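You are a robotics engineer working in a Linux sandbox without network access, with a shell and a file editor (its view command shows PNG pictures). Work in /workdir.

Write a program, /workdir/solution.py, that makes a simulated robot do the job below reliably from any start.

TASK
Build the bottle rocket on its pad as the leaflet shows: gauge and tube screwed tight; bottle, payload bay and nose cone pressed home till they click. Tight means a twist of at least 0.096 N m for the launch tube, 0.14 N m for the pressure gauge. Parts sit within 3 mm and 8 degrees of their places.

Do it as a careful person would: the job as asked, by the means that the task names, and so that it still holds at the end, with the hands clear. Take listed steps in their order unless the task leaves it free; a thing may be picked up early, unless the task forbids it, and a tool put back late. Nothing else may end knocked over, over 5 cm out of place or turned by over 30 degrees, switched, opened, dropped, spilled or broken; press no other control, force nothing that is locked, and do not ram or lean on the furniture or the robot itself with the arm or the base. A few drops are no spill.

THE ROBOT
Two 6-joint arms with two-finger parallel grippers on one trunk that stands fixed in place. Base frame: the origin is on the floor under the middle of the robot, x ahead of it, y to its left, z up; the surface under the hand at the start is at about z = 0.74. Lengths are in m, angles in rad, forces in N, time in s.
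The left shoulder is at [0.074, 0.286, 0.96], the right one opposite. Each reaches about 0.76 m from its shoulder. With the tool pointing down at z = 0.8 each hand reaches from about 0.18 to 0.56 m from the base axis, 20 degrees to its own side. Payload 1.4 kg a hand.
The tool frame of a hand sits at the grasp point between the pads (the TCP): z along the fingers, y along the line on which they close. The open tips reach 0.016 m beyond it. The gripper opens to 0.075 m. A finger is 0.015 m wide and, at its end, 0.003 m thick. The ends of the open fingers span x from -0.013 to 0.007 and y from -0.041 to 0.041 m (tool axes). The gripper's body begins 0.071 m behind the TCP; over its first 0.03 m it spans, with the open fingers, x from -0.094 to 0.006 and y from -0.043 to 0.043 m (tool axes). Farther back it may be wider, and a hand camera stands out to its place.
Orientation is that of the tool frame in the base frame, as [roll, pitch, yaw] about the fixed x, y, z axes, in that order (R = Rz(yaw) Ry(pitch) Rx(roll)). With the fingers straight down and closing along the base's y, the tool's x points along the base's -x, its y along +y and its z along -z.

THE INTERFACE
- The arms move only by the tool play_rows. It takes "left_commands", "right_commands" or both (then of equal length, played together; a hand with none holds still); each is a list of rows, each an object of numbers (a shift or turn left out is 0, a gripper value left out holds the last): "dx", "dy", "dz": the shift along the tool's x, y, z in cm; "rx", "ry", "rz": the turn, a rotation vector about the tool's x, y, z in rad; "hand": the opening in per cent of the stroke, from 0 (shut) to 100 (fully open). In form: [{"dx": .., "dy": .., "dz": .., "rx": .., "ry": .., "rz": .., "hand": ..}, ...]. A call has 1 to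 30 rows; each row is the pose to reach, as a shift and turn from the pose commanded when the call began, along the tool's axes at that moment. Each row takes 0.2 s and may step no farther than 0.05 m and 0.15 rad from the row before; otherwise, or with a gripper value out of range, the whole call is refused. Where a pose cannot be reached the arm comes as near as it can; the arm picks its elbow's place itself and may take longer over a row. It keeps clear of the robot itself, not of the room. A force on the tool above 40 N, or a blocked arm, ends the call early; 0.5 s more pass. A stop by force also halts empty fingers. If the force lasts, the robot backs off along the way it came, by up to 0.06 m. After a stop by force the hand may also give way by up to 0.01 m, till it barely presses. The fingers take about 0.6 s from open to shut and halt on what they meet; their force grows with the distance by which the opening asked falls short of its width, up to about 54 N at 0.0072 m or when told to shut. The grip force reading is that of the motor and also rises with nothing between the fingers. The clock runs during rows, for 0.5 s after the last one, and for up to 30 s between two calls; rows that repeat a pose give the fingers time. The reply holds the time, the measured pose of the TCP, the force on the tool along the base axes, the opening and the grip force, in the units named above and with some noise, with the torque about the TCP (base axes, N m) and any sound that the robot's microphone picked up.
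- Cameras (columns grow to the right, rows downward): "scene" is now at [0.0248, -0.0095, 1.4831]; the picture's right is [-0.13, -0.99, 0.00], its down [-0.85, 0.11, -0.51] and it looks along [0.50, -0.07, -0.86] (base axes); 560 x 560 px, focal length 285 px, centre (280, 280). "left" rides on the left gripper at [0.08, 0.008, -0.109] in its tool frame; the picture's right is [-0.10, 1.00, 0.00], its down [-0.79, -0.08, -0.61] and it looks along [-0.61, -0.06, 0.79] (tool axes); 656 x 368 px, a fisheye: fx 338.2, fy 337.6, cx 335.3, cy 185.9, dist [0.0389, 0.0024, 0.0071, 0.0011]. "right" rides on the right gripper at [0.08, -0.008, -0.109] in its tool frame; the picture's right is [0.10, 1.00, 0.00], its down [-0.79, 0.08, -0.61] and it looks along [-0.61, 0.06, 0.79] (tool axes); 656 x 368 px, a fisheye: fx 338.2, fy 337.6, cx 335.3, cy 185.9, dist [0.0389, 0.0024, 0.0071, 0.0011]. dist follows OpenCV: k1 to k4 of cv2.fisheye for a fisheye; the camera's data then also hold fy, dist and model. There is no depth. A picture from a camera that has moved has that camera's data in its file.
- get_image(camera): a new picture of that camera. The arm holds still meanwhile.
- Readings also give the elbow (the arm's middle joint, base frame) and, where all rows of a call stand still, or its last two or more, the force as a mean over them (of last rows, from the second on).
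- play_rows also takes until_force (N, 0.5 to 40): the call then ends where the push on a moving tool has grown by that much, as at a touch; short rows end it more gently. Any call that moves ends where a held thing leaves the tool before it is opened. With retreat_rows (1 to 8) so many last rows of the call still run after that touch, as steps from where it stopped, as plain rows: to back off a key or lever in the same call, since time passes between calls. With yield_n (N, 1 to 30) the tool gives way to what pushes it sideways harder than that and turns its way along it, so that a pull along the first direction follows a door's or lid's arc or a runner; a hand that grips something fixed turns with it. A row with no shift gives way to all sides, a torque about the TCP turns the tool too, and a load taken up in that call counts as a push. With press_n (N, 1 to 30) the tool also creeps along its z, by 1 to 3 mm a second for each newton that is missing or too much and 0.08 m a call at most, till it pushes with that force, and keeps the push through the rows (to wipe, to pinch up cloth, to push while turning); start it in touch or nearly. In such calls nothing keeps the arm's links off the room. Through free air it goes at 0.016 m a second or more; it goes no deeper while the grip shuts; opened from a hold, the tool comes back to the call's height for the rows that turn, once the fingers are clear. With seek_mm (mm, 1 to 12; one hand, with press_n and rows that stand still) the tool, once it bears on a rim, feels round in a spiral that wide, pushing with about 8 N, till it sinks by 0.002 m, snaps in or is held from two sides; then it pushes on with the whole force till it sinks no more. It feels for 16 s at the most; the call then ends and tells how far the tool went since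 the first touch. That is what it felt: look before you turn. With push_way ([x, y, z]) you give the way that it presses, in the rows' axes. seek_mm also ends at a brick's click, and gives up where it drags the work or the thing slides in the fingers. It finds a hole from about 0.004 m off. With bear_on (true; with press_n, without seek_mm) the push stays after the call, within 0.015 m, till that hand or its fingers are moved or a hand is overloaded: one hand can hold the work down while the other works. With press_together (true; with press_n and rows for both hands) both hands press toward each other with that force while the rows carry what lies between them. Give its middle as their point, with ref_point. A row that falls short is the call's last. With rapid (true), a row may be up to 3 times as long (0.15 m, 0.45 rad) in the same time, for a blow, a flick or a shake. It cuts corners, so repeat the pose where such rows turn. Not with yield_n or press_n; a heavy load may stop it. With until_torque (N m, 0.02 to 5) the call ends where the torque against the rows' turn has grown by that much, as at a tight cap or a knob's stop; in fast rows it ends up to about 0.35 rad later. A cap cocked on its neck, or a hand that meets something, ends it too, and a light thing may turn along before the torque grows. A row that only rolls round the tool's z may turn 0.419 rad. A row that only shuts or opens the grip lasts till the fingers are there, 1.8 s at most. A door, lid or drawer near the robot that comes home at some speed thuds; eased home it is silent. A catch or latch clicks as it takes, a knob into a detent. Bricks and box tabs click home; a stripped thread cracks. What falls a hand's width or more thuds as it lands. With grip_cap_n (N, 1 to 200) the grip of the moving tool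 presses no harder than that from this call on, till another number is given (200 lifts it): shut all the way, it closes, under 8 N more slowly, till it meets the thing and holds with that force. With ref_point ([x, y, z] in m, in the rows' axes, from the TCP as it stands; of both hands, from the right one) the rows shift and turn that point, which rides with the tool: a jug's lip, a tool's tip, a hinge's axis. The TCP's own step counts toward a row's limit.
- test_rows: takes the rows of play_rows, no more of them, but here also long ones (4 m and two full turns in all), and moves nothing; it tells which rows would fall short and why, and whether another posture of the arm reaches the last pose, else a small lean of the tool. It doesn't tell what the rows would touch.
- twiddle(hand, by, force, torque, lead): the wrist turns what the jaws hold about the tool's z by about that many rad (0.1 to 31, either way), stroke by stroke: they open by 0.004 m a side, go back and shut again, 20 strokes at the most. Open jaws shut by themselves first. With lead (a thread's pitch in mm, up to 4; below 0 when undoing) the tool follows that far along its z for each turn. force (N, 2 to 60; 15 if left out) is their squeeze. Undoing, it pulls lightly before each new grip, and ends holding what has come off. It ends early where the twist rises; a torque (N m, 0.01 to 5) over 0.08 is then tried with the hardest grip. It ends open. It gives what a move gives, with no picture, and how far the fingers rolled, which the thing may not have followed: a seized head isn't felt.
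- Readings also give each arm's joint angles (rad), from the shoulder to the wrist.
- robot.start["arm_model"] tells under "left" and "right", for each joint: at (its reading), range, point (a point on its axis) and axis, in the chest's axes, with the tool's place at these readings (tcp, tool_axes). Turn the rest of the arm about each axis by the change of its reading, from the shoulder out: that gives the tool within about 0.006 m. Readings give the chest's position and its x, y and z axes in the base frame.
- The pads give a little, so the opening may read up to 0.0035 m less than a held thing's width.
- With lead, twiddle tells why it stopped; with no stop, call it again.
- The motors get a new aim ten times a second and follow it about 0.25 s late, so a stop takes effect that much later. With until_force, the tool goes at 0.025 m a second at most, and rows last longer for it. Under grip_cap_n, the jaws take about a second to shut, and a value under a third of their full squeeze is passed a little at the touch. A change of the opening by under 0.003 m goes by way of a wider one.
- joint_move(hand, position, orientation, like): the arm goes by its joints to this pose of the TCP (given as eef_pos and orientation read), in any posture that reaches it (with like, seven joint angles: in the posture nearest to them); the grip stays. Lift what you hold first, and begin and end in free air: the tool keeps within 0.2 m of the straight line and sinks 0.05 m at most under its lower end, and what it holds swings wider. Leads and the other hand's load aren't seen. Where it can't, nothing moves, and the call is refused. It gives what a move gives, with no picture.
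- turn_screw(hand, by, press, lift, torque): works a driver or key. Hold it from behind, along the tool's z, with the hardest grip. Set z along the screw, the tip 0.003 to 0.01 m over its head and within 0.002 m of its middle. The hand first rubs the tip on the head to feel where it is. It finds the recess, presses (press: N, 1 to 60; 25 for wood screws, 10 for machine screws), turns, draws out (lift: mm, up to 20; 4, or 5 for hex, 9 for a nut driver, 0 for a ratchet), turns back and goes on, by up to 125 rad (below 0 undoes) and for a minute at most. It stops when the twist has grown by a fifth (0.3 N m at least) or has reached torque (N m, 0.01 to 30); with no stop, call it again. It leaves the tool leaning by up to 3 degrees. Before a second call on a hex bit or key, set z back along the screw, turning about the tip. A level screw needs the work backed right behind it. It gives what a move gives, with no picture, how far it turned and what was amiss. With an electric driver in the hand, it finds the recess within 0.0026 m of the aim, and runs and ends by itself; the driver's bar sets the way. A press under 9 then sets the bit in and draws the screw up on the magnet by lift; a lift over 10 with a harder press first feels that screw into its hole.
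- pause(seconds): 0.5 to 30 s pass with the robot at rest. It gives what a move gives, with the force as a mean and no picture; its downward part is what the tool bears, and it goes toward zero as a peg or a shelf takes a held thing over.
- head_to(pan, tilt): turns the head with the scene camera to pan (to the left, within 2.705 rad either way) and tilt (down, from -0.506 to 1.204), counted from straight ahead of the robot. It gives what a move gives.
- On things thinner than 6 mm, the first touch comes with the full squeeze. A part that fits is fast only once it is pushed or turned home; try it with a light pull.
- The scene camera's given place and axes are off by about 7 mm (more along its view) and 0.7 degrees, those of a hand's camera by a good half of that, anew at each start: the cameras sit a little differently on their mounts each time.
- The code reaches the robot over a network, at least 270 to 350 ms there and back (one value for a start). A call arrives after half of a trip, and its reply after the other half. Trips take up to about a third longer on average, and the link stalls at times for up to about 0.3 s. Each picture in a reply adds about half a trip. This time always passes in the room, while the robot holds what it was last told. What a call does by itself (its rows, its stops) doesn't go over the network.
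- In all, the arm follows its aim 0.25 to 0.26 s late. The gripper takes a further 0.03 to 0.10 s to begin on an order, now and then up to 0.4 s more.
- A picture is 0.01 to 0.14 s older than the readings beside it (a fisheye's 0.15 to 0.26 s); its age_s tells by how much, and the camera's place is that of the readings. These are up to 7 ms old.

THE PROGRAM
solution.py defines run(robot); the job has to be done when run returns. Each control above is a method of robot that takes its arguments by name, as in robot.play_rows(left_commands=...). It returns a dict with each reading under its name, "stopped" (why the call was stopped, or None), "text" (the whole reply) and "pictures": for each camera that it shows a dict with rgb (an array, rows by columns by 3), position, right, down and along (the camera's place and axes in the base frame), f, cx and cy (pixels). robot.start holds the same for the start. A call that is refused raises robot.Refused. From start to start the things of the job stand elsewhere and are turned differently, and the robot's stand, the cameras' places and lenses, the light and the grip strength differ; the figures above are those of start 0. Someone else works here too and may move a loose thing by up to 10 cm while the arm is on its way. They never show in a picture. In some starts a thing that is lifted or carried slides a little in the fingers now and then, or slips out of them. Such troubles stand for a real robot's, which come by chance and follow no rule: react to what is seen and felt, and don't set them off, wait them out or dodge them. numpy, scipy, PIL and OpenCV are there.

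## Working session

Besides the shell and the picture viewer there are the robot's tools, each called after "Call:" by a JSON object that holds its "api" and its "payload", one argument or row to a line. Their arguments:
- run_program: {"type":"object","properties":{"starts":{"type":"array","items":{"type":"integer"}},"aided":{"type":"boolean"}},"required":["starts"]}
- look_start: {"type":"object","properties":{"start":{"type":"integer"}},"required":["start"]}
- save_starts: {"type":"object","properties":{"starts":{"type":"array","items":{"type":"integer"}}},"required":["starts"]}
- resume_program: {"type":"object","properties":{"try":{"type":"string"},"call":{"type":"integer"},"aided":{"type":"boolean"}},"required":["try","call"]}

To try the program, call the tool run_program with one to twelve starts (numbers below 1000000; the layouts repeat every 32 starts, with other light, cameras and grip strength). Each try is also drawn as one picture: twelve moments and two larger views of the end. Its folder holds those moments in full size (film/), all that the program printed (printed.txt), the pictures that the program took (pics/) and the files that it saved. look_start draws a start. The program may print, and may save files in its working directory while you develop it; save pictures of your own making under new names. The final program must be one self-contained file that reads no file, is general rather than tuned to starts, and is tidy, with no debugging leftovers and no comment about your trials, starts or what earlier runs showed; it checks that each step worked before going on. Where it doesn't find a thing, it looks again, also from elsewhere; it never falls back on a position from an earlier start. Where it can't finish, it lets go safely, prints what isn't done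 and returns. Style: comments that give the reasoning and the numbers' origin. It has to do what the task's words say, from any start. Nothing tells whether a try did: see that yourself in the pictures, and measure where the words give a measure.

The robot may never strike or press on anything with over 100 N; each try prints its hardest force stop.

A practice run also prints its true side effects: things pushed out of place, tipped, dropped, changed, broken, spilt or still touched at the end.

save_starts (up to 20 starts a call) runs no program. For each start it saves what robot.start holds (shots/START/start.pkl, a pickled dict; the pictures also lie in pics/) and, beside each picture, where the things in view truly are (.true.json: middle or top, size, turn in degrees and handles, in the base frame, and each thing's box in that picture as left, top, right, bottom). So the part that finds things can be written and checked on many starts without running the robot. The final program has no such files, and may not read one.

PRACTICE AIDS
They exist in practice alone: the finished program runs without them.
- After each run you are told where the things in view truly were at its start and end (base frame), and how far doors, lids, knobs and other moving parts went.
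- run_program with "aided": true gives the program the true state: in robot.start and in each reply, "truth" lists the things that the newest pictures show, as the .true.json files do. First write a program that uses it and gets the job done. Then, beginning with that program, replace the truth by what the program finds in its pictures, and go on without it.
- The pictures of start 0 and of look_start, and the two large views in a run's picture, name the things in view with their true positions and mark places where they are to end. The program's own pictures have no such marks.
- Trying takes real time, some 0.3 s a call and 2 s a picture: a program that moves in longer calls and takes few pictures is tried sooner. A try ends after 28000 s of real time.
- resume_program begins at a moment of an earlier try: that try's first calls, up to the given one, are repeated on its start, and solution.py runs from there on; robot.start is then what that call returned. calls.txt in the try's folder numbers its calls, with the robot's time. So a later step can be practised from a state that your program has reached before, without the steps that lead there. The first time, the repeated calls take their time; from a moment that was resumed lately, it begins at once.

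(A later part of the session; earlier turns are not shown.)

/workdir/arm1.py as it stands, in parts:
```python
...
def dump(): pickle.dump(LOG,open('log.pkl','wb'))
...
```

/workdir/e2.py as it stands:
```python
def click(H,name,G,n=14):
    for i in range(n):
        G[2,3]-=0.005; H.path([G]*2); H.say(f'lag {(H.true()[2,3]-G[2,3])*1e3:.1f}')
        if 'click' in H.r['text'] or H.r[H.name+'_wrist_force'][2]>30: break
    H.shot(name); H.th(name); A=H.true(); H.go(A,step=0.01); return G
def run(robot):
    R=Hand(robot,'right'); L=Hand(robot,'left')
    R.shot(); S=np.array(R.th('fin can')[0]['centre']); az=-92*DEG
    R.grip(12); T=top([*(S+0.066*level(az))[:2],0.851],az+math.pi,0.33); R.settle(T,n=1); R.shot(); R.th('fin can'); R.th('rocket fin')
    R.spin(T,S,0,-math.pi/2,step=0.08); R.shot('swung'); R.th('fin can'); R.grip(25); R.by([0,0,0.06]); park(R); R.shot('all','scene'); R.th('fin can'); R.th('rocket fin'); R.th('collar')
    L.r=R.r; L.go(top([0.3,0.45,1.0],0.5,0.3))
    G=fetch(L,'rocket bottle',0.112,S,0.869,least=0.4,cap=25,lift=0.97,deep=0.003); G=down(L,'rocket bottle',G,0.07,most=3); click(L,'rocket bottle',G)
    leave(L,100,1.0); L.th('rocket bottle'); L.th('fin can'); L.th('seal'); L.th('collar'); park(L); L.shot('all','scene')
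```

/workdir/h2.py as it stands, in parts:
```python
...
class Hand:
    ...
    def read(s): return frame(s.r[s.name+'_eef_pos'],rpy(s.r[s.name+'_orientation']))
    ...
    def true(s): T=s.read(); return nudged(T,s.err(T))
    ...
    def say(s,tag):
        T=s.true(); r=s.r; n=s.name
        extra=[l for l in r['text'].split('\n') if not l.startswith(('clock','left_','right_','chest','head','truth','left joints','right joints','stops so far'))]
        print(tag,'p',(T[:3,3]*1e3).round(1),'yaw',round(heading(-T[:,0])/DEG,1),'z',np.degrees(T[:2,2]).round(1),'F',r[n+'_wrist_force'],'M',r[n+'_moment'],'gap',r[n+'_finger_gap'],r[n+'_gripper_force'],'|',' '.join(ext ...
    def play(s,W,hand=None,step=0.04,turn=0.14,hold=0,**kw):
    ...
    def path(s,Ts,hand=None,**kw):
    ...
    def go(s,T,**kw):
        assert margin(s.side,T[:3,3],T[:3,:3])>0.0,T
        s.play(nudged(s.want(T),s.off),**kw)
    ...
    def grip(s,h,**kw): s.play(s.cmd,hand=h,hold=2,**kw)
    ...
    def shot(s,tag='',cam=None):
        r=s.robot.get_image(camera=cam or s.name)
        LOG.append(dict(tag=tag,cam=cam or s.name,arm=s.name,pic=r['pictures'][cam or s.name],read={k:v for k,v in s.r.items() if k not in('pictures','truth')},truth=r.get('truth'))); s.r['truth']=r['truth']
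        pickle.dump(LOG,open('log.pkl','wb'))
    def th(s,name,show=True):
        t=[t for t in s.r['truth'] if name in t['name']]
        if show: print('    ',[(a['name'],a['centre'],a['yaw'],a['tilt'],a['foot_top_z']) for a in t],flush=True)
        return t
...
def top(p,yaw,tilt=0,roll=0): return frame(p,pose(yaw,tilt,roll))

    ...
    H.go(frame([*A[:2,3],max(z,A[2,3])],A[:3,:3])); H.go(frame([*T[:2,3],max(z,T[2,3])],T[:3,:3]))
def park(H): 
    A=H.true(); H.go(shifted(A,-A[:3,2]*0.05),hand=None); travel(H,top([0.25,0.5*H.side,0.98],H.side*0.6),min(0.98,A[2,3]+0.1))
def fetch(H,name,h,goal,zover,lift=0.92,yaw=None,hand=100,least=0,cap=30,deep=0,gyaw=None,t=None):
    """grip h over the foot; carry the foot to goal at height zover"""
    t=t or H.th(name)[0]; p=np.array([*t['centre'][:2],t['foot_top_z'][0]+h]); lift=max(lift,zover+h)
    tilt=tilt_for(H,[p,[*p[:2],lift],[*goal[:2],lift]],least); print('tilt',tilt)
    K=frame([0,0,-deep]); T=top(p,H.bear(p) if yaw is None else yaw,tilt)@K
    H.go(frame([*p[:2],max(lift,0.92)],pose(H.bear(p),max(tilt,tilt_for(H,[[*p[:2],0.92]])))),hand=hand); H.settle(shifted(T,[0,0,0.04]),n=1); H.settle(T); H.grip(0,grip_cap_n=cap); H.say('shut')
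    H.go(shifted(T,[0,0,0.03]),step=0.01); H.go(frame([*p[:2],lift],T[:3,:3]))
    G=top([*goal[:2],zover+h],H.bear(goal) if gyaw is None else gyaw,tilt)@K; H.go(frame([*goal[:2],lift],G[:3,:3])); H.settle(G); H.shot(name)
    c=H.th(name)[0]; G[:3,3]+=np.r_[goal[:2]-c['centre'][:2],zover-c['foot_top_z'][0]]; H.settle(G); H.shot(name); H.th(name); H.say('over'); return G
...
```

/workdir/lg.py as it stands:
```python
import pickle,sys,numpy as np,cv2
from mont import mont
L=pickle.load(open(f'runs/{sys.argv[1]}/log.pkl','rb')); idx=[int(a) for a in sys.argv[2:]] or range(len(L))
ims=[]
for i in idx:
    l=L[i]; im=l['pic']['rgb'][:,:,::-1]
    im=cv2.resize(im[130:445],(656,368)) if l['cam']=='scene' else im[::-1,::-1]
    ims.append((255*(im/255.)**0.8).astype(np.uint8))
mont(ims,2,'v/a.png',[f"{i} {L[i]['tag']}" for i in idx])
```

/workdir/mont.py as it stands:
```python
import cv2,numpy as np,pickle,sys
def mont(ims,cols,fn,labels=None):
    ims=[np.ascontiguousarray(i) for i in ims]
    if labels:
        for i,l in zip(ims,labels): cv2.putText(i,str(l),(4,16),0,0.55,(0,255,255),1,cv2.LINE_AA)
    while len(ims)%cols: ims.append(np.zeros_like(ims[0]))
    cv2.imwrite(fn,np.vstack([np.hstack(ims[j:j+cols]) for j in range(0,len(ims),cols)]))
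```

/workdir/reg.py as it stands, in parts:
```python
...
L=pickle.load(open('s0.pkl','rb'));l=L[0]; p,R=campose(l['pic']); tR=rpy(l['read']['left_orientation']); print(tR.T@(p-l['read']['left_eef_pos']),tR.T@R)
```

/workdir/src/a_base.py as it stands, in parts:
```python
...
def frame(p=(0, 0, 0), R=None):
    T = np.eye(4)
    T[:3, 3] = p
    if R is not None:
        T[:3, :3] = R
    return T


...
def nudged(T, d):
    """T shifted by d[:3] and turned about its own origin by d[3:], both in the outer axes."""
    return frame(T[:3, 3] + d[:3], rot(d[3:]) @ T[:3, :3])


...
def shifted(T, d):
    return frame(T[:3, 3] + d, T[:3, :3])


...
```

Call:
{"api": "resume_program", "payload": {
  "try": "017_start4",
  "call": 263,
  "aided": true
}}

```text
start 4: the program crashed; ended at 424 s after 10 calls; force stops 0; side effects: none; picture: runs/018_start4/film.png
truly, at the start (base frame, m): launch pad middle [0.406, 0.054, 0.761], turned -93.0 degrees; neck seal middle [0.559, -0.006, 0.744], turned 157.0 degrees; release collar middle [0.281, -0.129, 0.763], turned 116.0 degrees; fin can middle [0.268, 0.211, 0.771], turned -78.0 degrees; rocket fin middle [0.381, -0.229, 0.778], turned -58.0 degrees; rocket fin middle [0.417, -0.207, 0.778], turned -58.0 degrees; rocket fin middle [0.453, -0.185, 0.778], turned -58.0 degrees; rocket fin middle [0.488, -0.163, 0.778], turned -58.0 degrees; ballast weight middle [0.247, -0.224, 0.749], turned -4.0 degrees; rolled parachute middle [0.366, -0.31, 0.757], turned -109.0 degrees; launch tube middle [0.546, 0.273, 0.793], turned -130.0 degrees; rocket bottle middle [0.406, 0.398, 0.809], turned 91.0 degrees; payload bay middle [0.578, -0.201, 0.756], turned -76.0 degrees; nose cone middle [0.355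, -0.403, 0.786], turned 166.0 degrees; pressure gauge middle [0.319, 0.326, 0.754], turned 107.0 degrees; fin holder middle [0.433, -0.194, 0.747], turned -58.0 degrees
truly, at the end (base frame, m): launch pad middle [0.407, 0.054, 0.761], turned -94.0 degrees; neck seal middle [0.408, 0.092, 0.786], turned 162.0 degrees; release collar middle [0.409, 0.092, 0.785], turned 56.0 degrees; fin can middle [0.408, 0.092, 0.831], turned -172.0 degrees; rocket fin middle [0.351, 0.086, 0.844], turned -177.0 degrees; rocket fin middle [0.418, -0.206, 0.778], turned -58.0 degrees; rocket fin middle [0.454, -0.184, 0.778], turned -58.0 degrees; rocket fin middle [0.49, -0.162, 0.778], turned -58.0 degrees; ballast weight middle [0.247, -0.224, 0.749], turned -4.0 degrees; rolled parachute middle [0.366, -0.31, 0.757], turned -109.0 degrees; launch tube middle [0.409, 0.092, 0.814], turned -154.0 degrees; rocket bottle middle [0.406, 0.398, 0.809], turned 91.0 degrees; payload bay middle [0.578, -0.201, 0.756], turned -76.0 degrees; nose cone middle [0.355, -0.403, 0.786], turned 166.0 degrees; pressure gauge middle [0.319, 0.326, 0.754], turned 107.0 degrees; fin holder middle [0.435, -0.193, 0.747], turned -58.0 degrees
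     [('fin can', [0.41, 0.091, 0.831], -91.0, 0, [0.8, 0.863])]
     [('fin can', [0.41, 0.091, 0.831], -91.0, 0, [0.8, 0.863])]
     [('rocket fin', [0.409, 0.033, 0.844], -91.0, 1, [0.811, 0.876]), ('rocket fin', [0.418, -0.206, 0.778], -58.0, 0, [0.746, 0.81]), ('rocket fin', [0.454, -0.184, 0.778], -58.0, 0, [0.746, 0.81]), ('rocket fin', [0.49, -0.162, 0.778], -58.0, 0, [0.746, 0.81])]
     [('fin can', [0.408, 0.092, 0.831], -172.0, 0, [0.8, 0.863])]
Traceback (most recent call last):
  File "solution.py", line 288, in run
    R.spin(T,S,0,-math.pi/2,step=0.08); R.shot('swung'); R.th('fin can'); R.grip(25); R.by([0,0,0.06]); park(R); R.shot('all','scene'); R.th('fin can'); R.th('rocket fin'); R.th('collar')
                                                                                                        ~~~~^^^
  File "solution.py", line 249, in park
    A=H.true(); H.go(shifted(A,-A[:3,2]*0.05),hand=None); travel(H,top([0.25,0.5*H.side,0.98],H.side*0.6),min(0.98,A[2,3]+0.1))
                                                          ~~~~~~^^^^^^^^^^^^^^^^^^^^^^^^^^^^^^^^^^^^^^^^^^^^^^^^^^^^^^^^^^^^^^^
  File "solution.py", line 247, in travel
    H.go(frame([*A[:2,3],max(z,A[2,3])],A[:3,:3])); H.go(frame([*T[:2,3],max(z,T[2,3])],T[:3,:3]))
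    ~~~~^^^^^^^^^^^^^^^^^^^^^^^^^^^^^^^^^^^^^^^^^^
  File "solution.py", line 217, in go
    assert margin(s.side,T[:3,3],T[:3,:3])>0.0,T
           ^^^^^^^^^^^^^^^^^^^^^^^^^^^^^^^^^^^
AssertionError: [[-0.9503  0.0274  0.3101  0.3303]
 [ 0.0235  0.9996 -0.0164  0.0915]
 [-0.3104 -0.0083 -0.9506  0.98  ]
 [ 0.      0.      0.      1.    ]]
```

```bash
cd /workdir && cut -c1-180 runs/018_start4/printed.txt | head -17; tail -3 runs/018_start4/calls.txt; python3 lg.py 018_start4 2 5 6 7
```

```text
     [('fin can', [0.41, 0.091, 0.831], -91.0, 0, [0.8, 0.863])]
     [('fin can', [0.41, 0.091, 0.831], -91.0, 0, [0.8, 0.863])]
     [('rocket fin', [0.409, 0.033, 0.844], -91.0, 1, [0.811, 0.876]), ('rocket fin', [0.418, -0.206, 0.778], -58.0, 0, [0.746, 0.81]), ('rocket fin', [0.454, -0.184, 0.778], -58.0
     [('fin can', [0.408, 0.092, 0.831], -172.0, 0, [0.8, 0.863])]
Traceback (most recent call last):
  File "solution.py", line 288, in run
    R.spin(T,S,0,-math.pi/2,step=0.08); R.shot('swung'); R.th('fin can'); R.grip(25); R.by([0,0,0.06]); park(R); R.shot('all','scene'); R.th('fin can'); R.th('rocket fin'); R.th('c
                                                                                                        ~~~~^^^
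  File "solution.py", line 249, in park
    A=H.true(); H.go(shifted(A,-A[:3,2]*0.05),hand=None); travel(H,top([0.25,0.5*H.side,0.98],H.side*0.6),min(0.98,A[2,3]+0.1))
                                                          ~~~~~~^^^^^^^^^^^^^^^^^^^^^^^^^^^^^^^^^^^^^^^^^^^^^^^^^^^^^^^^^^^^^^^
  File "solution.py", line 247, in travel
    H.go(frame([*A[:2,3],max(z,A[2,3])],A[:3,:3])); H.go(frame([*T[:2,3],max(z,T[2,3])],T[:3,:3]))
271 420.7 s play_rows
272 422.1 s play_rows
273 423.3 s play_rows
Traceback (most recent call last):
  File "/workdir/lg.py", line 6, in <module>
    l=L[i]; im=l['pic']['rgb'][:,:,::-1]
      ~^^^
IndexError: list index out of range
```

View /workdir/v/a.png

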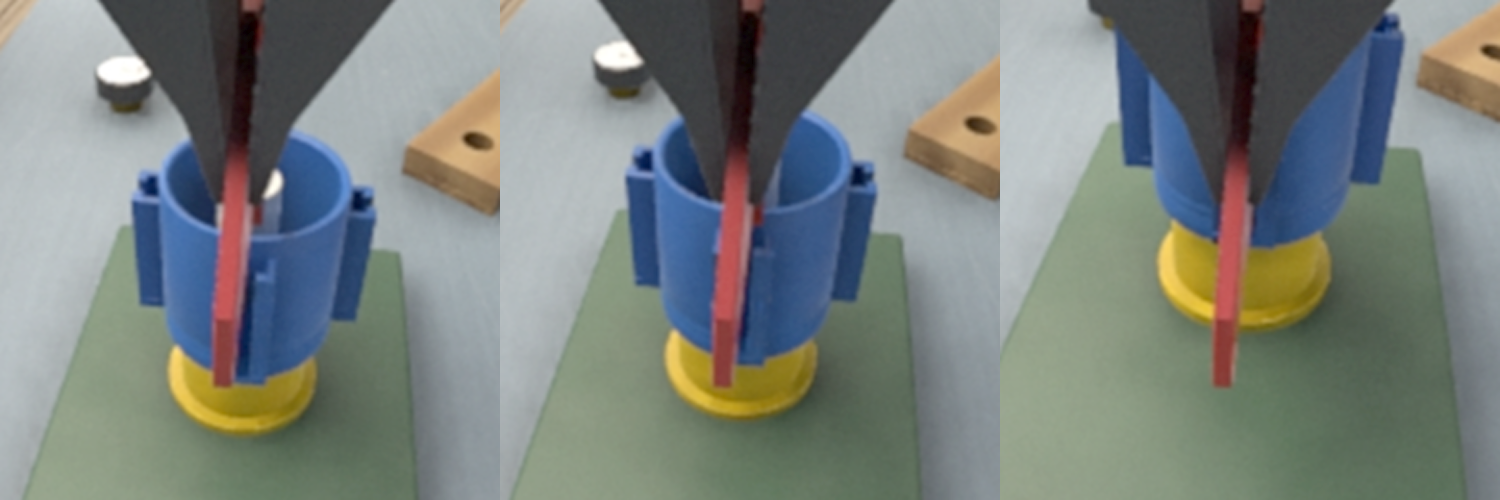

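```bash
cd /workdir && python3 - <<'E'
s=open('e2.py').read()
a=s.index("    R.shot(); S="); b=s.index("    G=fetch(L")
s=s[:a]+"    R.go(top([0.3,-0.1,0.95],0.6,0.3)); R.go(top([0.25,-0.5,0.98],-0.6)); L.shot('all','scene'); S=np.array(L.th('launch tube')[0]['centre'])\n    L.go(top([0.3,0.45,1.0],0.5,0.3))\n"+s[b:]
open('e2.py','w').write(s)
s=open('h2.py').read()
a=s.index("def park(H)"); b=s.index("def fetch")
s=s[:a]+"def park(H):\n    A=H.true(); H.go(shifted(A,-A[:3,2]*0.04)); H.go(top([0.3,0.3*H.side,1.0],0,0.3)); H.go(top([0.25,0.5*H.side,0.98],H.side*0.6))\n"+s[b:]
open('h2.py','w').write(s)
E
cat lib1.py src/a_base.py h2.py e2.py > solution.py
```

```text
(no output)
```

Call:
{"api": "resume_program", "payload": {
  "try": "018_start4",
  "call": 273,
  "aided": true
}}

```text
start 4: the program ran to its end; ended at 501 s after 57 calls; force stops 0; side effects: none; picture: runs/019_start4/film.png
truly, at the start (base frame, m): launch pad middle [0.406, 0.054, 0.761], turned -93.0 degrees; neck seal middle [0.559, -0.006, 0.744], turned 157.0 degrees; release collar middle [0.281, -0.129, 0.763], turned 116.0 degrees; fin can middle [0.268, 0.211, 0.771], turned -78.0 degrees; rocket fin middle [0.381, -0.229, 0.778], turned -58.0 degrees; rocket fin middle [0.417, -0.207, 0.778], turned -58.0 degrees; rocket fin middle [0.453, -0.185, 0.778], turned -58.0 degrees; rocket fin middle [0.488, -0.163, 0.778], turned -58.0 degrees; ballast weight middle [0.247, -0.224, 0.749], turned -4.0 degrees; rolled parachute middle [0.366, -0.31, 0.757], turned -109.0 degrees; launch tube middle [0.546, 0.273, 0.793], turned -130.0 degrees; rocket bottle middle [0.406, 0.398, 0.809], turned 91.0 degrees; payload bay middle [0.578, -0.201, 0.756], turned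 -76.0 degrees; nose cone middle [0.355, -0.403, 0.786], turned 166.0 degrees; pressure gauge middle [0.319, 0.326, 0.754], turned 107.0 degrees; fin holder middle [0.433, -0.194, 0.747], turned -58.0 degrees
truly, at the end (base frame, m): launch pad middle [0.407, 0.054, 0.761], turned -94.0 degrees; release collar middle [0.409, 0.092, 0.785], turned 56.0 degrees; fin can middle [0.409, 0.092, 0.831], turned -170.0 degrees; rocket fin middle [0.351, 0.082, 0.844], turned -171.0 degrees; rocket fin middle [0.418, -0.206, 0.778], turned -58.0 degrees; rocket fin middle [0.454, -0.184, 0.778], turned -58.0 degrees; rocket fin middle [0.49, -0.162, 0.778], turned -58.0 degrees; ballast weight middle [0.247, -0.224, 0.749], turned -4.0 degrees; rolled parachute middle [0.366, -0.31, 0.757], turned -109.0 degrees; launch tube middle [0.409, 0.092, 0.814], turned -154.0 degrees; rocket bottle middle [0.409, 0.092, 0.86], turned 47.0 degrees; payload bay middle [0.578, -0.201, 0.756], turned -76.0 degrees; nose cone middle [0.355, -0.403, 0.786], turned 166.0 degrees; pressure gauge middle [0.319, 0.326, 0.754], turned 107.0 degrees; fin holder middle [0.435, -0.193, 0.747], turned -58.0 degrees; bottle holder middle [0.578, 0.311, 0.751], turned -129.0 degrees
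2, 0.939], 45.0, 1, [0.869, 1.009])]
over p [405.5  93.5 983.6] yaw -30.8 z [ 19.2 -11.5] F [0.3, -0.9, -0.1] M [0.03, 0.0, 0.0] gap 0.0489 21.8 | 
lag 4.9 p [405.2  92.5 938.6] yaw -30.6 z [ 19.7 -11.8] F [-0.1, 0.3, 0.4] M [-0.03, 0.03, -0.02] gap 0.0489 21.0 | 
lag 4.7 p [404.8  92.8 928.5] yaw -30.6 z [ 19.8 -12. ] F [-0.4, 0.2, 0.8] M [0.0, 0.0, 0.0] gap 0.0489 21.4 | 
lag 3.9 p [405.3  93.3 917.7] yaw -30.6 z [ 19.7 -11.8] F [-0.1, 0.1, 0.4] M [-0.02, 0.03, 0.0] gap 0.0489 20.8 | 
     [('rocket bottle', [0.408, 0.092, 0.874], 45.0, 1, [0.804, 0.944])]
lag 4.0 p [405.   92.7 912.8] yaw -30.6 z [ 19.8 -11.9] F [0.1, 0.0, 0.5] M [-0.01, 0.02, -0.01] gap 0.0489 21.2 | 
lag 3.2 p [405.1  92.9 907. ] yaw -30.6 z [ 19.8 -11.9] F [0.7, 0.2, 2.0] M [0.03, 0.03, -0.03] gap 0.0489 21.8 | 
lag 5.1 p [405.2  92.6 903.9] yaw -30.6 z [ 19.8 -11.9] F [1.2, 0.3, 1.1] M [0.04, 0.02, 0.0] gap 0.0489 20.7 | heard: snap
lag 9.6 p [406.6  91.8 903.4] yaw -30.6 z [ 20.1 -12.1] F [0.0, 0.0, 4.5] M [0.02, 0.11, -0.04] gap 0.0489 21.3 | 
lag 14.1 p [407.4  91.2 902.9] yaw -30.7 z [ 20.3 -12.2] F [0.3, -0.2, 8.4] M [0.02, 0.14, 0.0] gap 0.0489 21.0 | 
lag 18.9 p [408.   90.9 902.7] yaw -30.7 z [ 20.9 -12.5] F [-1.1, 1.0, 9.1] M [0.05, 0.15, 0.0] gap 0.0489 20.6 | 
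lag 23.8 p [409.1  90.9 902.6] yaw -30.7 z [ 21.2 -12.6] F [-0.8, 1.8, 12.4] M [0.07, 0.15, -0.04] gap 0.0489 21.1 | 
lag 28.7 p [410.4  90.2 902.5] yaw -30.8 z [ 21.8 -13. ] F [0.1, 1.0, 12.6] M [0.14, 0.16, -0.05] gap 0.0489 21.1 | 
lag 33.3 p [411.7  89.7 902. ] yaw -30.8 z [ 22.3 -13.2] F [-3.5, 1.2, 14.5] M [0.19, -0.02, 0.04] gap 0.0489 23.0 | 
lag 37.7 p [411.6  89.3 901.5] yaw -30.8 z [ 22.5 -13.4] F [-4.5, 2.1, 16.4] M [0.18, 0.1, -0.02] gap 0.0489 24.0 | 
lag 42.1 p [411.6  88.4 900.8] yaw -31.0 z [ 22.6 -13.6] F [-5.2, 3.1, 18.5] M [0.17, 0.12, -0.04] gap 0.0489 23.1 | 
lag 45.3 p [413.1  87.9 899.1] yaw -31.3 z [ 23.1 -13.9] F [-5.6, 2.5, 19.4] M [0.19, 0.18, -0.06] gap 0.0487 22.5 | 
lag 49.8 p [413.4  87.3 898.6] yaw -31.4 z [ 23.4 -14.1] F [-6.5, 4.2, 22.5] M [0.15, 0.22, -0.07] gap 0.0489 24.4 | 
lag 54.0 p [414.   87.1 897.8] yaw -31.4 z [ 23.7 -14.2] F [-6.6, 5.1, 24.1] M [0.19, 0.24, -0.05] gap 0.0491 25.6 | 
     [('rocket bottle', [0.413, 0.089, 0.861], 46.0, 5, [0.789, 0.933])]
     [('rocket bottle', [0.409, 0.092, 0.86], 47.0, 0, [0.79, 0.929])]
     [('fin can', [0.409, 0.092, 0.831], -170.0, 0, [0.8, 0.863])]
     []
     [('release collar', [0.409, 0.092, 0.785], 56.0, 0, [0.762, 0.808])]
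```

```bash
cd /workdir && cut -c1-180 runs/019_start4/printed.txt | head -9; tail -3 runs/019_start4/calls.txt; python3 lg.py 019_start4 2 3 4 5
```

```text
     [('launch tube', [0.409, 0.092, 0.814], -154.0, 0, [0.766, 0.861])]
     [('rocket bottle', [0.406, 0.398, 0.809], 91.0, 0, [0.74, 0.879])]
tilt 0.4
shut p [403.8 397.4 853.8] yaw 15.6 z [21.2  6.3] F [-0.3, -0.1, -0.1] M [0.01, -0.01, -0.01] gap 0.049 22.3 | 
     [('rocket bottle', [0.411, 0.091, 0.939], 45.0, 1, [0.869, 1.009])]
     [('rocket bottle', [0.409, 0.092, 0.939], 45.0, 1, [0.869, 1.009])]
over p [405.5  93.5 983.6] yaw -30.8 z [ 19.2 -11.5] F [0.3, -0.9, -0.1] M [0.03, 0.0, 0.0] gap 0.0489 21.8 | 
lag 4.9 p [405.2  92.5 938.6] yaw -30.6 z [ 19.7 -11.8] F [-0.1, 0.3, 0.4] M [-0.03, 0.03, -0.02] gap 0.0489 21.0 | 
lag 4.7 p [404.8  92.8 928.5] yaw -30.6 z [ 19.8 -12. ] F [-0.4, 0.2, 0.8] M [0.0, 0.0, 0.0] gap 0.0489 21.4 | 
328 498.2 s play_rows
329 500.2 s play_rows
330 500.6 s get_image
```

```bash
cd /workdir && cat > e2.py <<'E'
def click(H,name,G,n=10,most=12):
    for i in range(n):
        G[2,3]-=0.005; H.path([G]*2); lag=H.true()[2,3]-G[2,3]
        if lag>0.005 or 'heard' in H.r: H.say(f'lag {lag*1e3:.1f}')
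        if 'heard' in H.r or H.r[H.name+'_wrist_force'][2]>most: break
    H.shot(name); H.th(name); A=H.true(); H.go(A,step=0.01); return G
def run(robot):
    R=Hand(robot,'right'); L=Hand(robot,'left')
    R.shot('all','scene'); S=np.array(R.th('rocket bottle')[0]['centre'])
    for name,h,z,deep,most,hand in (('payload bay',0.014,0.936,0.006,15,100),('ballast',0.009,0.968,0.009,2.5,80),('parachute',0.022,0.97,0.005,2.5,65),('nose',0.035,0.995,0.0,15,100)):
        R.shot('all','scene')
        G=fetch(R,name,h,S,z,least=0.55,cap=25,lift=0.97,deep=deep,hand=hand); click(R,name,G,n=14,most=most)
        R.grip(hand); A=R.true(); R.go(shifted(A,[0,0,0.015])@frame([0,0,-0.04])); R.shot('left'); R.th(name); park(R)
    L.shot('all','scene'); print([(t['name'],t['foot_top_z']) for t in L.r['truth']])
E
cat lib1.py src/a_base.py h2.py e2.py > solution.py
```

```text
(no output)
```

Call:
{"api": "resume_program", "payload": {
  "try": "019_start4",
  "call": 329,
  "aided": true
}}

```text
start 4: the program crashed; ended at 552 s after 38 calls; force stops 0; side effects: none; picture: runs/020_start4/film.png
truly, at the start (base frame, m): launch pad middle [0.406, 0.054, 0.761], turned -93.0 degrees; neck seal middle [0.559, -0.006, 0.744], turned 157.0 degrees; release collar middle [0.281, -0.129, 0.763], turned 116.0 degrees; fin can middle [0.268, 0.211, 0.771], turned -78.0 degrees; rocket fin middle [0.381, -0.229, 0.778], turned -58.0 degrees; rocket fin middle [0.417, -0.207, 0.778], turned -58.0 degrees; rocket fin middle [0.453, -0.185, 0.778], turned -58.0 degrees; rocket fin middle [0.488, -0.163, 0.778], turned -58.0 degrees; ballast weight middle [0.247, -0.224, 0.749], turned -4.0 degrees; rolled parachute middle [0.366, -0.31, 0.757], turned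 -109.0 degrees; launch tube middle [0.546, 0.273, 0.793], turned -130.0 degrees; rocket bottle middle [0.406, 0.398, 0.809], turned 91.0 degrees; payload bay middle [0.578, -0.201, 0.756], turned -76.0 degrees; nose cone middle [0.355, -0.403, 0.786], turned 166.0 degrees; pressure gauge middle [0.319, 0.326, 0.754], turned 107.0 degrees; fin holder middle [0.433, -0.194, 0.747], turned -58.0 degrees
truly, at the end (base frame, m): launch pad middle [0.407, 0.054, 0.761], turned -94.0 degrees; release collar middle [0.409, 0.092, 0.785], turned 56.0 degrees; fin can middle [0.409, 0.092, 0.831], turned -170.0 degrees; rocket fin middle [0.351, 0.082, 0.844], turned -171.0 degrees; rocket fin middle [0.418, -0.206, 0.778], turned -58.0 degrees; rocket fin middle [0.454, -0.184, 0.778], turned -58.0 degrees; rocket fin middle [0.49, -0.162, 0.778], turned -58.0 degrees; ballast weight middle [0.247, -0.224, 0.749], turned -4.0 degrees; rolled parachute middle [0.366, -0.31, 0.757], turned -109.0 degrees; launch tube middle [0.409, 0.092, 0.814], turned -154.0 degrees; rocket bottle middle [0.409, 0.092, 0.86], turned 47.0 degrees; payload bay middle [0.409, 0.092, 0.924], turned -38.0 degrees; nose cone middle [0.355, -0.403, 0.786], turned 166.0 degrees; pressure gauge middle [0.319, 0.326, 0.754], turned 107.0 degrees; fin holder middle [0.435, -0.193, 0.747], turned -58.0 degrees; bottle holder middle [0.578, 0.311, 0.751], turned -129.0 degrees
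     [('rocket bottle', [0.409, 0.092, 0.86], 47.0, 0, [0.79, 0.929])]
     [('payload bay', [0.578, -0.201, 0.756], -76.0, 0, [0.74, 0.773])]
tilt 0.55
shut p [ 574.8 -201.1  758.2] yaw 10.8 z [29.4  5.6] F [-0.1, -0.4, 0.1] M [0.01, -0.02, -0.02] gap 0.0587 20.3 | 
     [('payload bay', [0.411, 0.092, 0.953], -38.0, 0, [0.937, 0.97])]
     [('payload bay', [0.41, 0.092, 0.952], -38.0, 0, [0.935, 0.969])]
over p [405.3  89.6 954.4] yaw 48.2 z [19.9 22.4] F [1.9, 1.5, 0.5] M [0.0, 0.02, 0.01] gap 0.0587 21.2 | 
lag 2.8 p [404.7  89.4 926.9] yaw 48.2 z [20.  22.5] F [1.6, 0.6, 0.8] M [0.01, 0.0, 0.02] gap 0.0587 20.5 | heard: snap
     [('payload bay', [0.409, 0.092, 0.924], -38.0, 0, [0.908, 0.941])]
     [('payload bay', [0.409, 0.092, 0.924], -38.0, 0, [0.907, 0.94])]
     [('ballast weight', [0.247, -0.224, 0.749], -4.0, 0, [0.74, 0.758])]
tilt None
Traceback (most recent call last):
  File "solution.py", line 290, in run
    G=fetch(R,name,h,S,z,least=0.55,cap=25,lift=0.97,deep=deep,hand=hand); click(R,name,G,n=14,most=most)
  File "solution.py", line 254, in fetch
    K=frame([0,0,-deep]); T=top(p,H.bear(p) if yaw is None else yaw,tilt)@K
                            ~~~^^^^^^^^^^^^^^^^^^^^^^^^^^^^^^^^^^^^^^^^^^
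  File "solution.py", line 238, in top
    def top(p,yaw,tilt=0,roll=0): return frame(p,pose(yaw,tilt,roll))
                                                 ~~~~^^^^^^^^^^^^^^^
  File "solution.py", line 44, in pose
    def pose(yaw,tilt=0,roll=0): return Rz(yaw)@Ry(-tilt)@DOWN@Rz(roll)
                                                   ^^^^^
TypeError: bad operand type for unary -: 'NoneType'
```

```bash
cd /workdir && cut -c1-150 runs/020_start4/printed.txt | head -30; tail -1 runs/020_start4/calls.txt; python3 lg.py 020_start4 3 4 8 9 14 18
```

```text
     [('rocket bottle', [0.409, 0.092, 0.86], 47.0, 0, [0.79, 0.929])]
     [('payload bay', [0.578, -0.201, 0.756], -76.0, 0, [0.74, 0.773])]
tilt 0.55
shut p [ 574.8 -201.1  758.2] yaw 10.8 z [29.4  5.6] F [-0.1, -0.4, 0.1] M [0.01, -0.02, -0.02] gap 0.0587 20.3 | 
     [('payload bay', [0.411, 0.092, 0.953], -38.0, 0, [0.937, 0.97])]
     [('payload bay', [0.41, 0.092, 0.952], -38.0, 0, [0.935, 0.969])]
over p [405.3  89.6 954.4] yaw 48.2 z [19.9 22.4] F [1.9, 1.5, 0.5] M [0.0, 0.02, 0.01] gap 0.0587 21.2 | 
lag 2.8 p [404.7  89.4 926.9] yaw 48.2 z [20.  22.5] F [1.6, 0.6, 0.8] M [0.01, 0.0, 0.02] gap 0.0587 20.5 | heard: snap
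     [('payload bay', [0.409, 0.092, 0.924], -38.0, 0, [0.908, 0.941])]
     [('payload bay', [0.409, 0.092, 0.924], -38.0, 0, [0.907, 0.94])]
     [('ballast weight', [0.247, -0.224, 0.749], -4.0, 0, [0.74, 0.758])]
tilt None
Traceback (most recent call last):
  File "solution.py", line 290, in run
    G=fetch(R,name,h,S,z,least=0.55,cap=25,lift=0.97,deep=deep,hand=hand); click(R,name,G,n=14,most=most)
  File "solution.py", line 254, in fetch
    K=frame([0,0,-deep]); T=top(p,H.bear(p) if yaw is None else yaw,tilt)@K
                            ~~~^^^^^^^^^^^^^^^^^^^^^^^^^^^^^^^^^^^^^^^^^^
  File "solution.py", line 238, in top
    def top(p,yaw,tilt=0,roll=0): return frame(p,pose(yaw,tilt,roll))
                                                 ~~~~^^^^^^^^^^^^^^^
  File "solution.py", line 44, in pose
    def pose(yaw,tilt=0,roll=0): return Rz(yaw)@Ry(-tilt)@DOWN@Rz(roll)
                                                   ^^^^^
TypeError: bad operand type for unary -: 'NoneType'
367 551.6 s get_image
Traceback (most recent call last):
  File "/workdir/lg.py", line 6, in <module>
    l=L[i]; im=l['pic']['rgb'][:,:,::-1]
      ~^^^
IndexError: list index out of range
```

View /workdir/v/a.png

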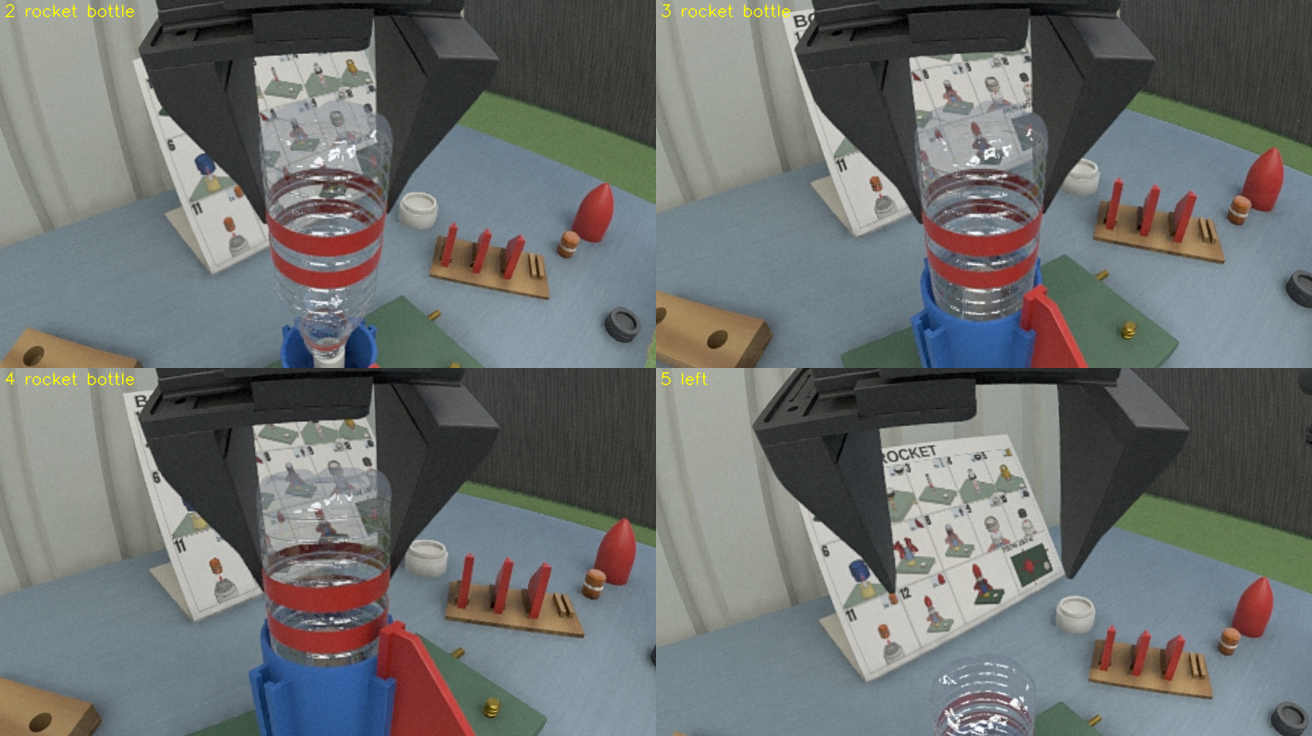

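```bash
cd /workdir && python3 - <<'E'
s=open('e2.py').read()
s=s.replace("('payload bay',0.014,0.936,0.006,15,100),","").replace("0.968,0.009","0.948,0.009").replace("0.022,0.97,","0.022,0.955,").replace("0.035,0.995","0.035,0.985")
s=s.replace("        R.shot('all','scene')\n","        R=L if name=='ballast' else RR; R.shot('all','scene')\n        if R is L: L.go(top([0.25,0.1,1.0],-0.8,0.3))\n").replace("    R.shot('all','scene'); S=","    RR=R; R.shot('all','scene'); S=")
open('e2.py','w').write(s)
E
cat lib1.py src/a_base.py h2.py e2.py > solution.py
```

```text
(no output)
```

Call:
{"api": "resume_program", "payload": {
  "try": "020_start4",
  "call": 366,
  "aided": true
}}

```text
start 4: the program ran to its end; ended at 718 s after 120 calls; force stops 1, the hardest at 40 N; side effects: none; picture: runs/021_start4/film.png
truly, at the start (base frame, m): launch pad middle [0.406, 0.054, 0.761], turned -93.0 degrees; neck seal middle [0.559, -0.006, 0.744], turned 157.0 degrees; release collar middle [0.281, -0.129, 0.763], turned 116.0 degrees; fin can middle [0.268, 0.211, 0.771], turned -78.0 degrees; rocket fin middle [0.381, -0.229, 0.778], turned -58.0 degrees; rocket fin middle [0.417, -0.207, 0.778], turned -58.0 degrees; rocket fin middle [0.453, -0.185, 0.778], turned -58.0 degrees; rocket fin middle [0.488, -0.163, 0.778], turned -58.0 degrees; ballast weight middle [0.247, -0.224, 0.749], turned -4.0 degrees; rolled parachute middle [0.366, -0.31, 0.757], turned -109.0 degrees; launch tube middle [0.546, 0.273, 0.793], turned -130.0 degrees; rocket bottle middle [0.406, 0.398, 0.809], turned 91.0 degrees; payload bay middle [0.578, -0.201, 0.756], turned -76.0 degrees; nose cone middle [0.355, -0.403, 0.786], turned 166.0 degrees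; pressure gauge middle [0.319, 0.326, 0.754], turned 107.0 degrees; fin holder middle [0.433, -0.194, 0.747], turned -58.0 degrees
truly, at the end (base frame, m): launch pad middle [0.395, 0.064, 0.761], turned -100.0 degrees; release collar middle [0.402, 0.101, 0.785], turned 51.0 degrees; fin can middle [0.402, 0.101, 0.831], turned -160.0 degrees; rocket fin middle [0.349, 0.079, 0.844], turned -154.0 degrees; rocket fin middle [0.418, -0.206, 0.778], turned -58.0 degrees; rocket fin middle [0.454, -0.184, 0.778], turned -58.0 degrees; rocket fin middle [0.49, -0.162, 0.778], turned -58.0 degrees; ballast weight middle [0.65, -0.123, 0.762], turned 133.0 degrees; rolled parachute middle [0.407, 0.094, 0.95], turned -56.0 degrees; launch tube middle [0.402, 0.101, 0.814], turned -150.0 degrees; rocket bottle middle [0.402, 0.101, 0.86], turned 57.0 degrees; payload bay middle [0.402, 0.101, 0.924], turned 25.0 degrees; nose cone middle [0.405, 0.069, 0.975], turned -124.0 degrees; pressure gauge middle [0.319, 0.326, 0.754], turned 107.0 degrees; fin holder middle [0.435, -0.193, 0.747], turned -58.0 degrees; bottle holder middle [0.578, 0.311, 0.751], turned -129.0 degrees
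5
shut p [ 247.9 -221.3  759.3] yaw -70.6 z [ 10.6 -28.4] F [-0.5, 2.0, 5.4] M [0.13, -0.06, 0.08] gap 0.0423 21.6 | 
     [('ballast weight', [0.409, 0.087, 0.957], 36.0, 1, [0.947, 0.966])]
     [('ballast weight', [0.411, 0.092, 0.956], 36.0, 1, [0.946, 0.965])]
over p [408.3  98.6 966.9] yaw -30.7 z [ 26.4 -15.4] F [-3.8, -6.0, 3.8] M [-0.01, 0.06, -0.06] gap 0.0421 21.9 | 
     [('ballast weight', [0.415, 0.089, 0.954], 36.0, 2, [0.944, 0.964])]
     [('ballast weight', [0.65, -0.123, 0.762], 133.0, 90, [0.738, 0.785])]
     [('rolled parachute', [0.366, -0.31, 0.757], -109.0, 0, [0.74, 0.774])]
tilt 0.55
shut p [ 361.9 -309.4  766.3] yaw -2.0 z [29.6 -1. ] F [-0.3, -0.1, -0.4] M [-0.01, 0.0, 0.03] gap 0.0267 22.0 | 
     [('rolled parachute', [0.414, 0.095, 0.969], -59.0, 0, [0.952, 0.986])]
     [('rolled parachute', [0.408, 0.092, 0.974], -59.0, 0, [0.957, 0.991])]
over p [402.   87.2 985.3] yaw 48.2 z [20.1 22.3] F [1.1, -0.1, 0.8] M [-0.06, -0.03, 0.03] gap 0.0269 22.2 | 
lag 7.9 p [403.7  88.5 962.2] yaw 48.2 z [20.4 23.1] F [4.6, 5.1, 4.2] M [-0.06, 0.03, -0.03] gap 0.0269 21.7 | 
     [('rolled parachute', [0.408, 0.094, 0.95], -59.0, 1, [0.933, 0.968])]
     [('rolled parachute', [0.408, 0.095, 0.951], -59.0, 0, [0.934, 0.968])]
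     [('nose cone', [0.355, -0.403, 0.786], 166.0, 0, [0.74, 0.833])]
tilt 0.55
shut p [ 356.4 -403.   775.3] yaw -19.0 z [ 28.5 -10. ] F [-3.8, 1.5, 0.6] M [-0.01, 0.01, 0.06] gap 0.0587 21.5 | 
     [('nose cone', [0.413, 0.093, 1.027], -126.0, 1, [0.98, 1.073])]
     [('nose cone', [0.409, 0.093, 1.036], -126.0, 0, [0.989, 1.082])]
over p [ 404.2   91.8 1026. ] yaw 48.4 z [19.8 22.5] F [0.9, -0.2, 0.5] M [0.01, 0.0, 0.02] gap 0.0587 22.0 | 
lag 7.6 p [404.2  93.5 977.6] yaw 48.4 z [20.3 23. ] F [1.2, 2.5, 4.1] M [-0.07, 0.09, 0.02] gap 0.0587 21.2 | heard: snap
     [('nose cone', [0.408, 0.094, 0.987], -126.0, 0, [0.94, 1.033])]
     [('nose cone', [0.405, 0.069, 0.975], -124.0, 33, [0.913, 1.036])]
[('launch pad', [0.74, 0.782]), ('release collar', [0.762, 0.808]), ('fin can', [0.8, 0.863]), ('rocket fin', [0.812, 0.876]), ('rocket fin', [0.746, 0.81]), ('rocket fin', [0.746, 0.81]), ('rocket fin', [0.746, 0.81]), ('ballast weight', [0.738, 0.785]), ('rolled parachute', [0.932, 0.968]), ('launch tube', [0.766, 0.861]), ('rocket bottle', [0.79, 0.929]), ('payload bay', [0.907, 0.94]), ('nose cone', [0.913, 1.036]), ('pressure gauge', [0.74, 0.768]), ('fin holder', [0.74, 0.755]), ('bottle holder', [0.74, 0.762])]
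```

```bash
cd /workdir && cut -c1-150 runs/021_start4/printed.txt | head -16; tail -1 runs/021_start4/calls.txt; python3 lg.py 021_start4 3 5 8 10 13 15
```

```text
     [('rocket bottle', [0.409, 0.092, 0.86], 47.0, 0, [0.79, 0.929])]
     [('ballast weight', [0.247, -0.224, 0.749], -4.0, 0, [0.74, 0.758])]
tilt 0.55
shut p [ 247.9 -221.3  759.3] yaw -70.6 z [ 10.6 -28.4] F [-0.5, 2.0, 5.4] M [0.13, -0.06, 0.08] gap 0.0423 21.6 | 
     [('ballast weight', [0.409, 0.087, 0.957], 36.0, 1, [0.947, 0.966])]
     [('ballast weight', [0.411, 0.092, 0.956], 36.0, 1, [0.946, 0.965])]
over p [408.3  98.6 966.9] yaw -30.7 z [ 26.4 -15.4] F [-3.8, -6.0, 3.8] M [-0.01, 0.06, -0.06] gap 0.0421 21.9 | 
     [('ballast weight', [0.415, 0.089, 0.954], 36.0, 2, [0.944, 0.964])]
     [('ballast weight', [0.65, -0.123, 0.762], 133.0, 90, [0.738, 0.785])]
     [('rolled parachute', [0.366, -0.31, 0.757], -109.0, 0, [0.74, 0.774])]
tilt 0.55
shut p [ 361.9 -309.4  766.3] yaw -2.0 z [29.6 -1. ] F [-0.3, -0.1, -0.4] M [-0.01, 0.0, 0.03] gap 0.0267 22.0 | 
     [('rolled parachute', [0.414, 0.095, 0.969], -59.0, 0, [0.952, 0.986])]
     [('rolled parachute', [0.408, 0.092, 0.974], -59.0, 0, [0.957, 0.991])]
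over p [402.   87.2 985.3] yaw 48.2 z [20.1 22.3] F [1.1, -0.1, 0.8] M [-0.06, -0.03, 0.03] gap 0.0269 22.2 | 
lag 7.9 p [403.7  88.5 962.2] yaw 48.2 z [20.4 23.1] F [4.6, 5.1, 4.2] M [-0.06, 0.03, -0.03] gap 0.0269 21.7 | 
486 717.5 s get_image
```

View /workdir/v/a.png

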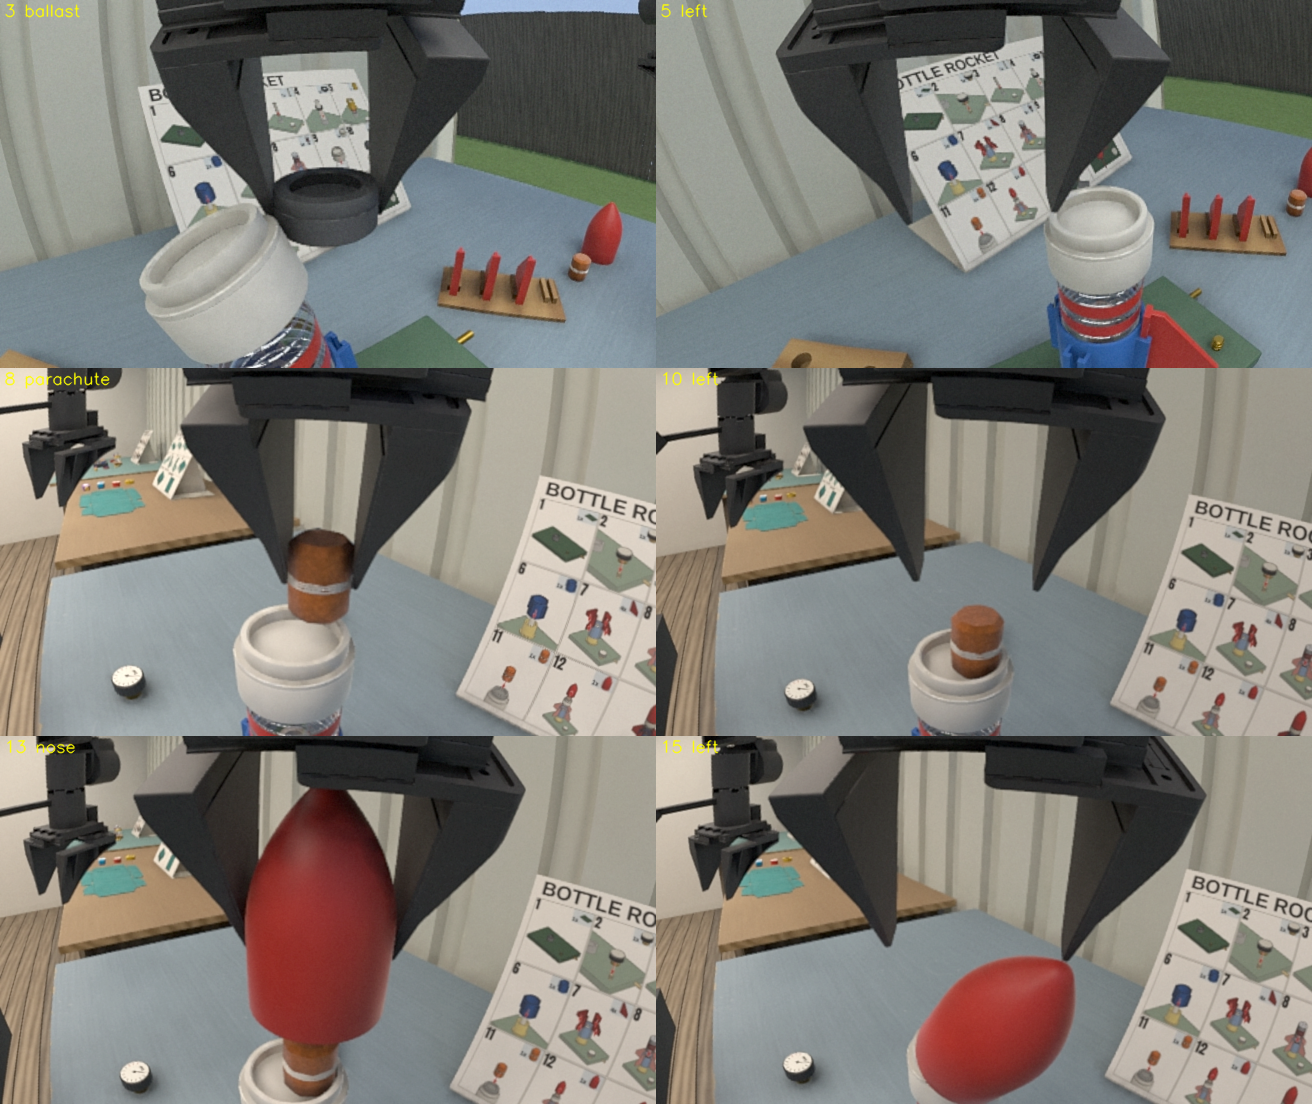

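```bash
cd /workdir && python3 - <<'E'
import pickle
L=pickle.load(open('runs/021_start4/log.pkl','rb'))
for i,l in enumerate(L):
    t={a['name']:a for a in l['truth']}
    print(i,l['tag'],l['read'].get('clock'),[l['read'].get(k) for k in ('stops so far','heard')],t.get('launch pad',{}).get('centre'),[t.get('payload bay',{}).get(k) for k in('centre','yaw','tilt')])
E
```

```text
0 all 551.3 ['1, the hardest at 40 N', None] [0.407, 0.054, 0.761] [[0.409, 0.092, 0.924], -38.0, 0]
1 all 551.3 ['1, the hardest at 40 N', None] [0.407, 0.054, 0.761] [[0.409, 0.092, 0.924], -38.0, 0]
2 ballast 582.8 ['2, the hardest at 40 N', None] [0.402, 0.064, 0.782] [[0.425, 0.135, 0.938], -35.0, 19]
3 ballast 589.8 ['2, the hardest at 40 N', None] [0.395, 0.068, 0.778] [[0.414, 0.14, 0.937], -15.0, 24]
4 ballast 591.6 ['2, the hardest at 40 N', None] [0.395, 0.067, 0.777] [[0.413, 0.138, 0.937], -13.0, 23]
5 left 596.2 ['2, the hardest at 40 N', None] [0.395, 0.064, 0.761] [[0.402, 0.101, 0.925], 21.0, 0]
6 all 551.3 ['1, the hardest at 40 N', None] [0.395, 0.064, 0.761] [[0.402, 0.101, 0.925], 21.0, 0]
7 parachute 630.3 ['2, the hardest at 40 N', None] [0.395, 0.064, 0.761] [[0.402, 0.101, 0.925], 21.0, 0]
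8 parachute 637.1 ['2, the hardest at 40 N', None] [0.395, 0.064, 0.761] [[0.402, 0.101, 0.925], 21.0, 0]
9 parachute 645.3 ['2, the hardest at 40 N', None] [0.395, 0.064, 0.761] [[0.404, 0.101, 0.925], 22.0, 1]
10 left 650.2 ['2, the hardest at 40 N', None] [0.395, 0.064, 0.761] [[0.402, 0.101, 0.925], 25.0, 0]
11 all 656.8 ['2, the hardest at 40 N', None] [0.395, 0.064, 0.761] [[0.402, 0.101, 0.925], 25.0, 0]
12 nose 684.9 ['2, the hardest at 40 N', None] [0.395, 0.064, 0.761] [[0.402, 0.101, 0.925], 25.0, 0]
13 nose 691.7 ['2, the hardest at 40 N', None] [0.395, 0.064, 0.761] [[0.402, 0.101, 0.925], 25.0, 0]
14 nose 706.1 ['2, the hardest at 40 N', 'snap'] [0.395, 0.064, 0.761] [[0.403, 0.102, 0.924], 25.0, 0]
15 left 710.6 ['2, the hardest at 40 N', None] [0.395, 0.064, 0.761] [[0.402, 0.101, 0.924], 25.0, 0]
16 all 602.0 ['2, the hardest at 40 N', None] [0.395, 0.064, 0.761] [[0.402, 0.101, 0.924], 25.0, 0]
```

```bash
cd /workdir && cat > e2.py <<'E'
def run(robot):
    R=Hand(robot,'right'); L=Hand(robot,'left'); rng=np.random.default_rng(0); out=[]
    L.go(top([0.25,0.5,0.98],0.6))
    for p,yaw,tl in (([0.45,-0.0,0.93],0.7,0.4),([0.35,-0.3,0.9],0.8,0.),([0.66,-0.3,0.93],0,0.8)):
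        T0=top(p,yaw,tl); R.play(T0); d=np.zeros(6)
        for i in range(45):
            s=10**rng.uniform(-3.3,-2); d=d*0.9+rng.normal(size=6)*s*[1,1,1,2,2,2]; hold=int(rng.integers(0,3))
            R.play(nudged(T0,d),hold=hold); out.append((R.cmd.copy(),R.read(),hold,R.r['right_wrist_force'],R.r['right_joint angles']))
    pickle.dump(out,open('fr.pkl','wb'))
E
cat lib1.py src/a_base.py h2.py e2.py > solution.py
```

```text
(no output)
```

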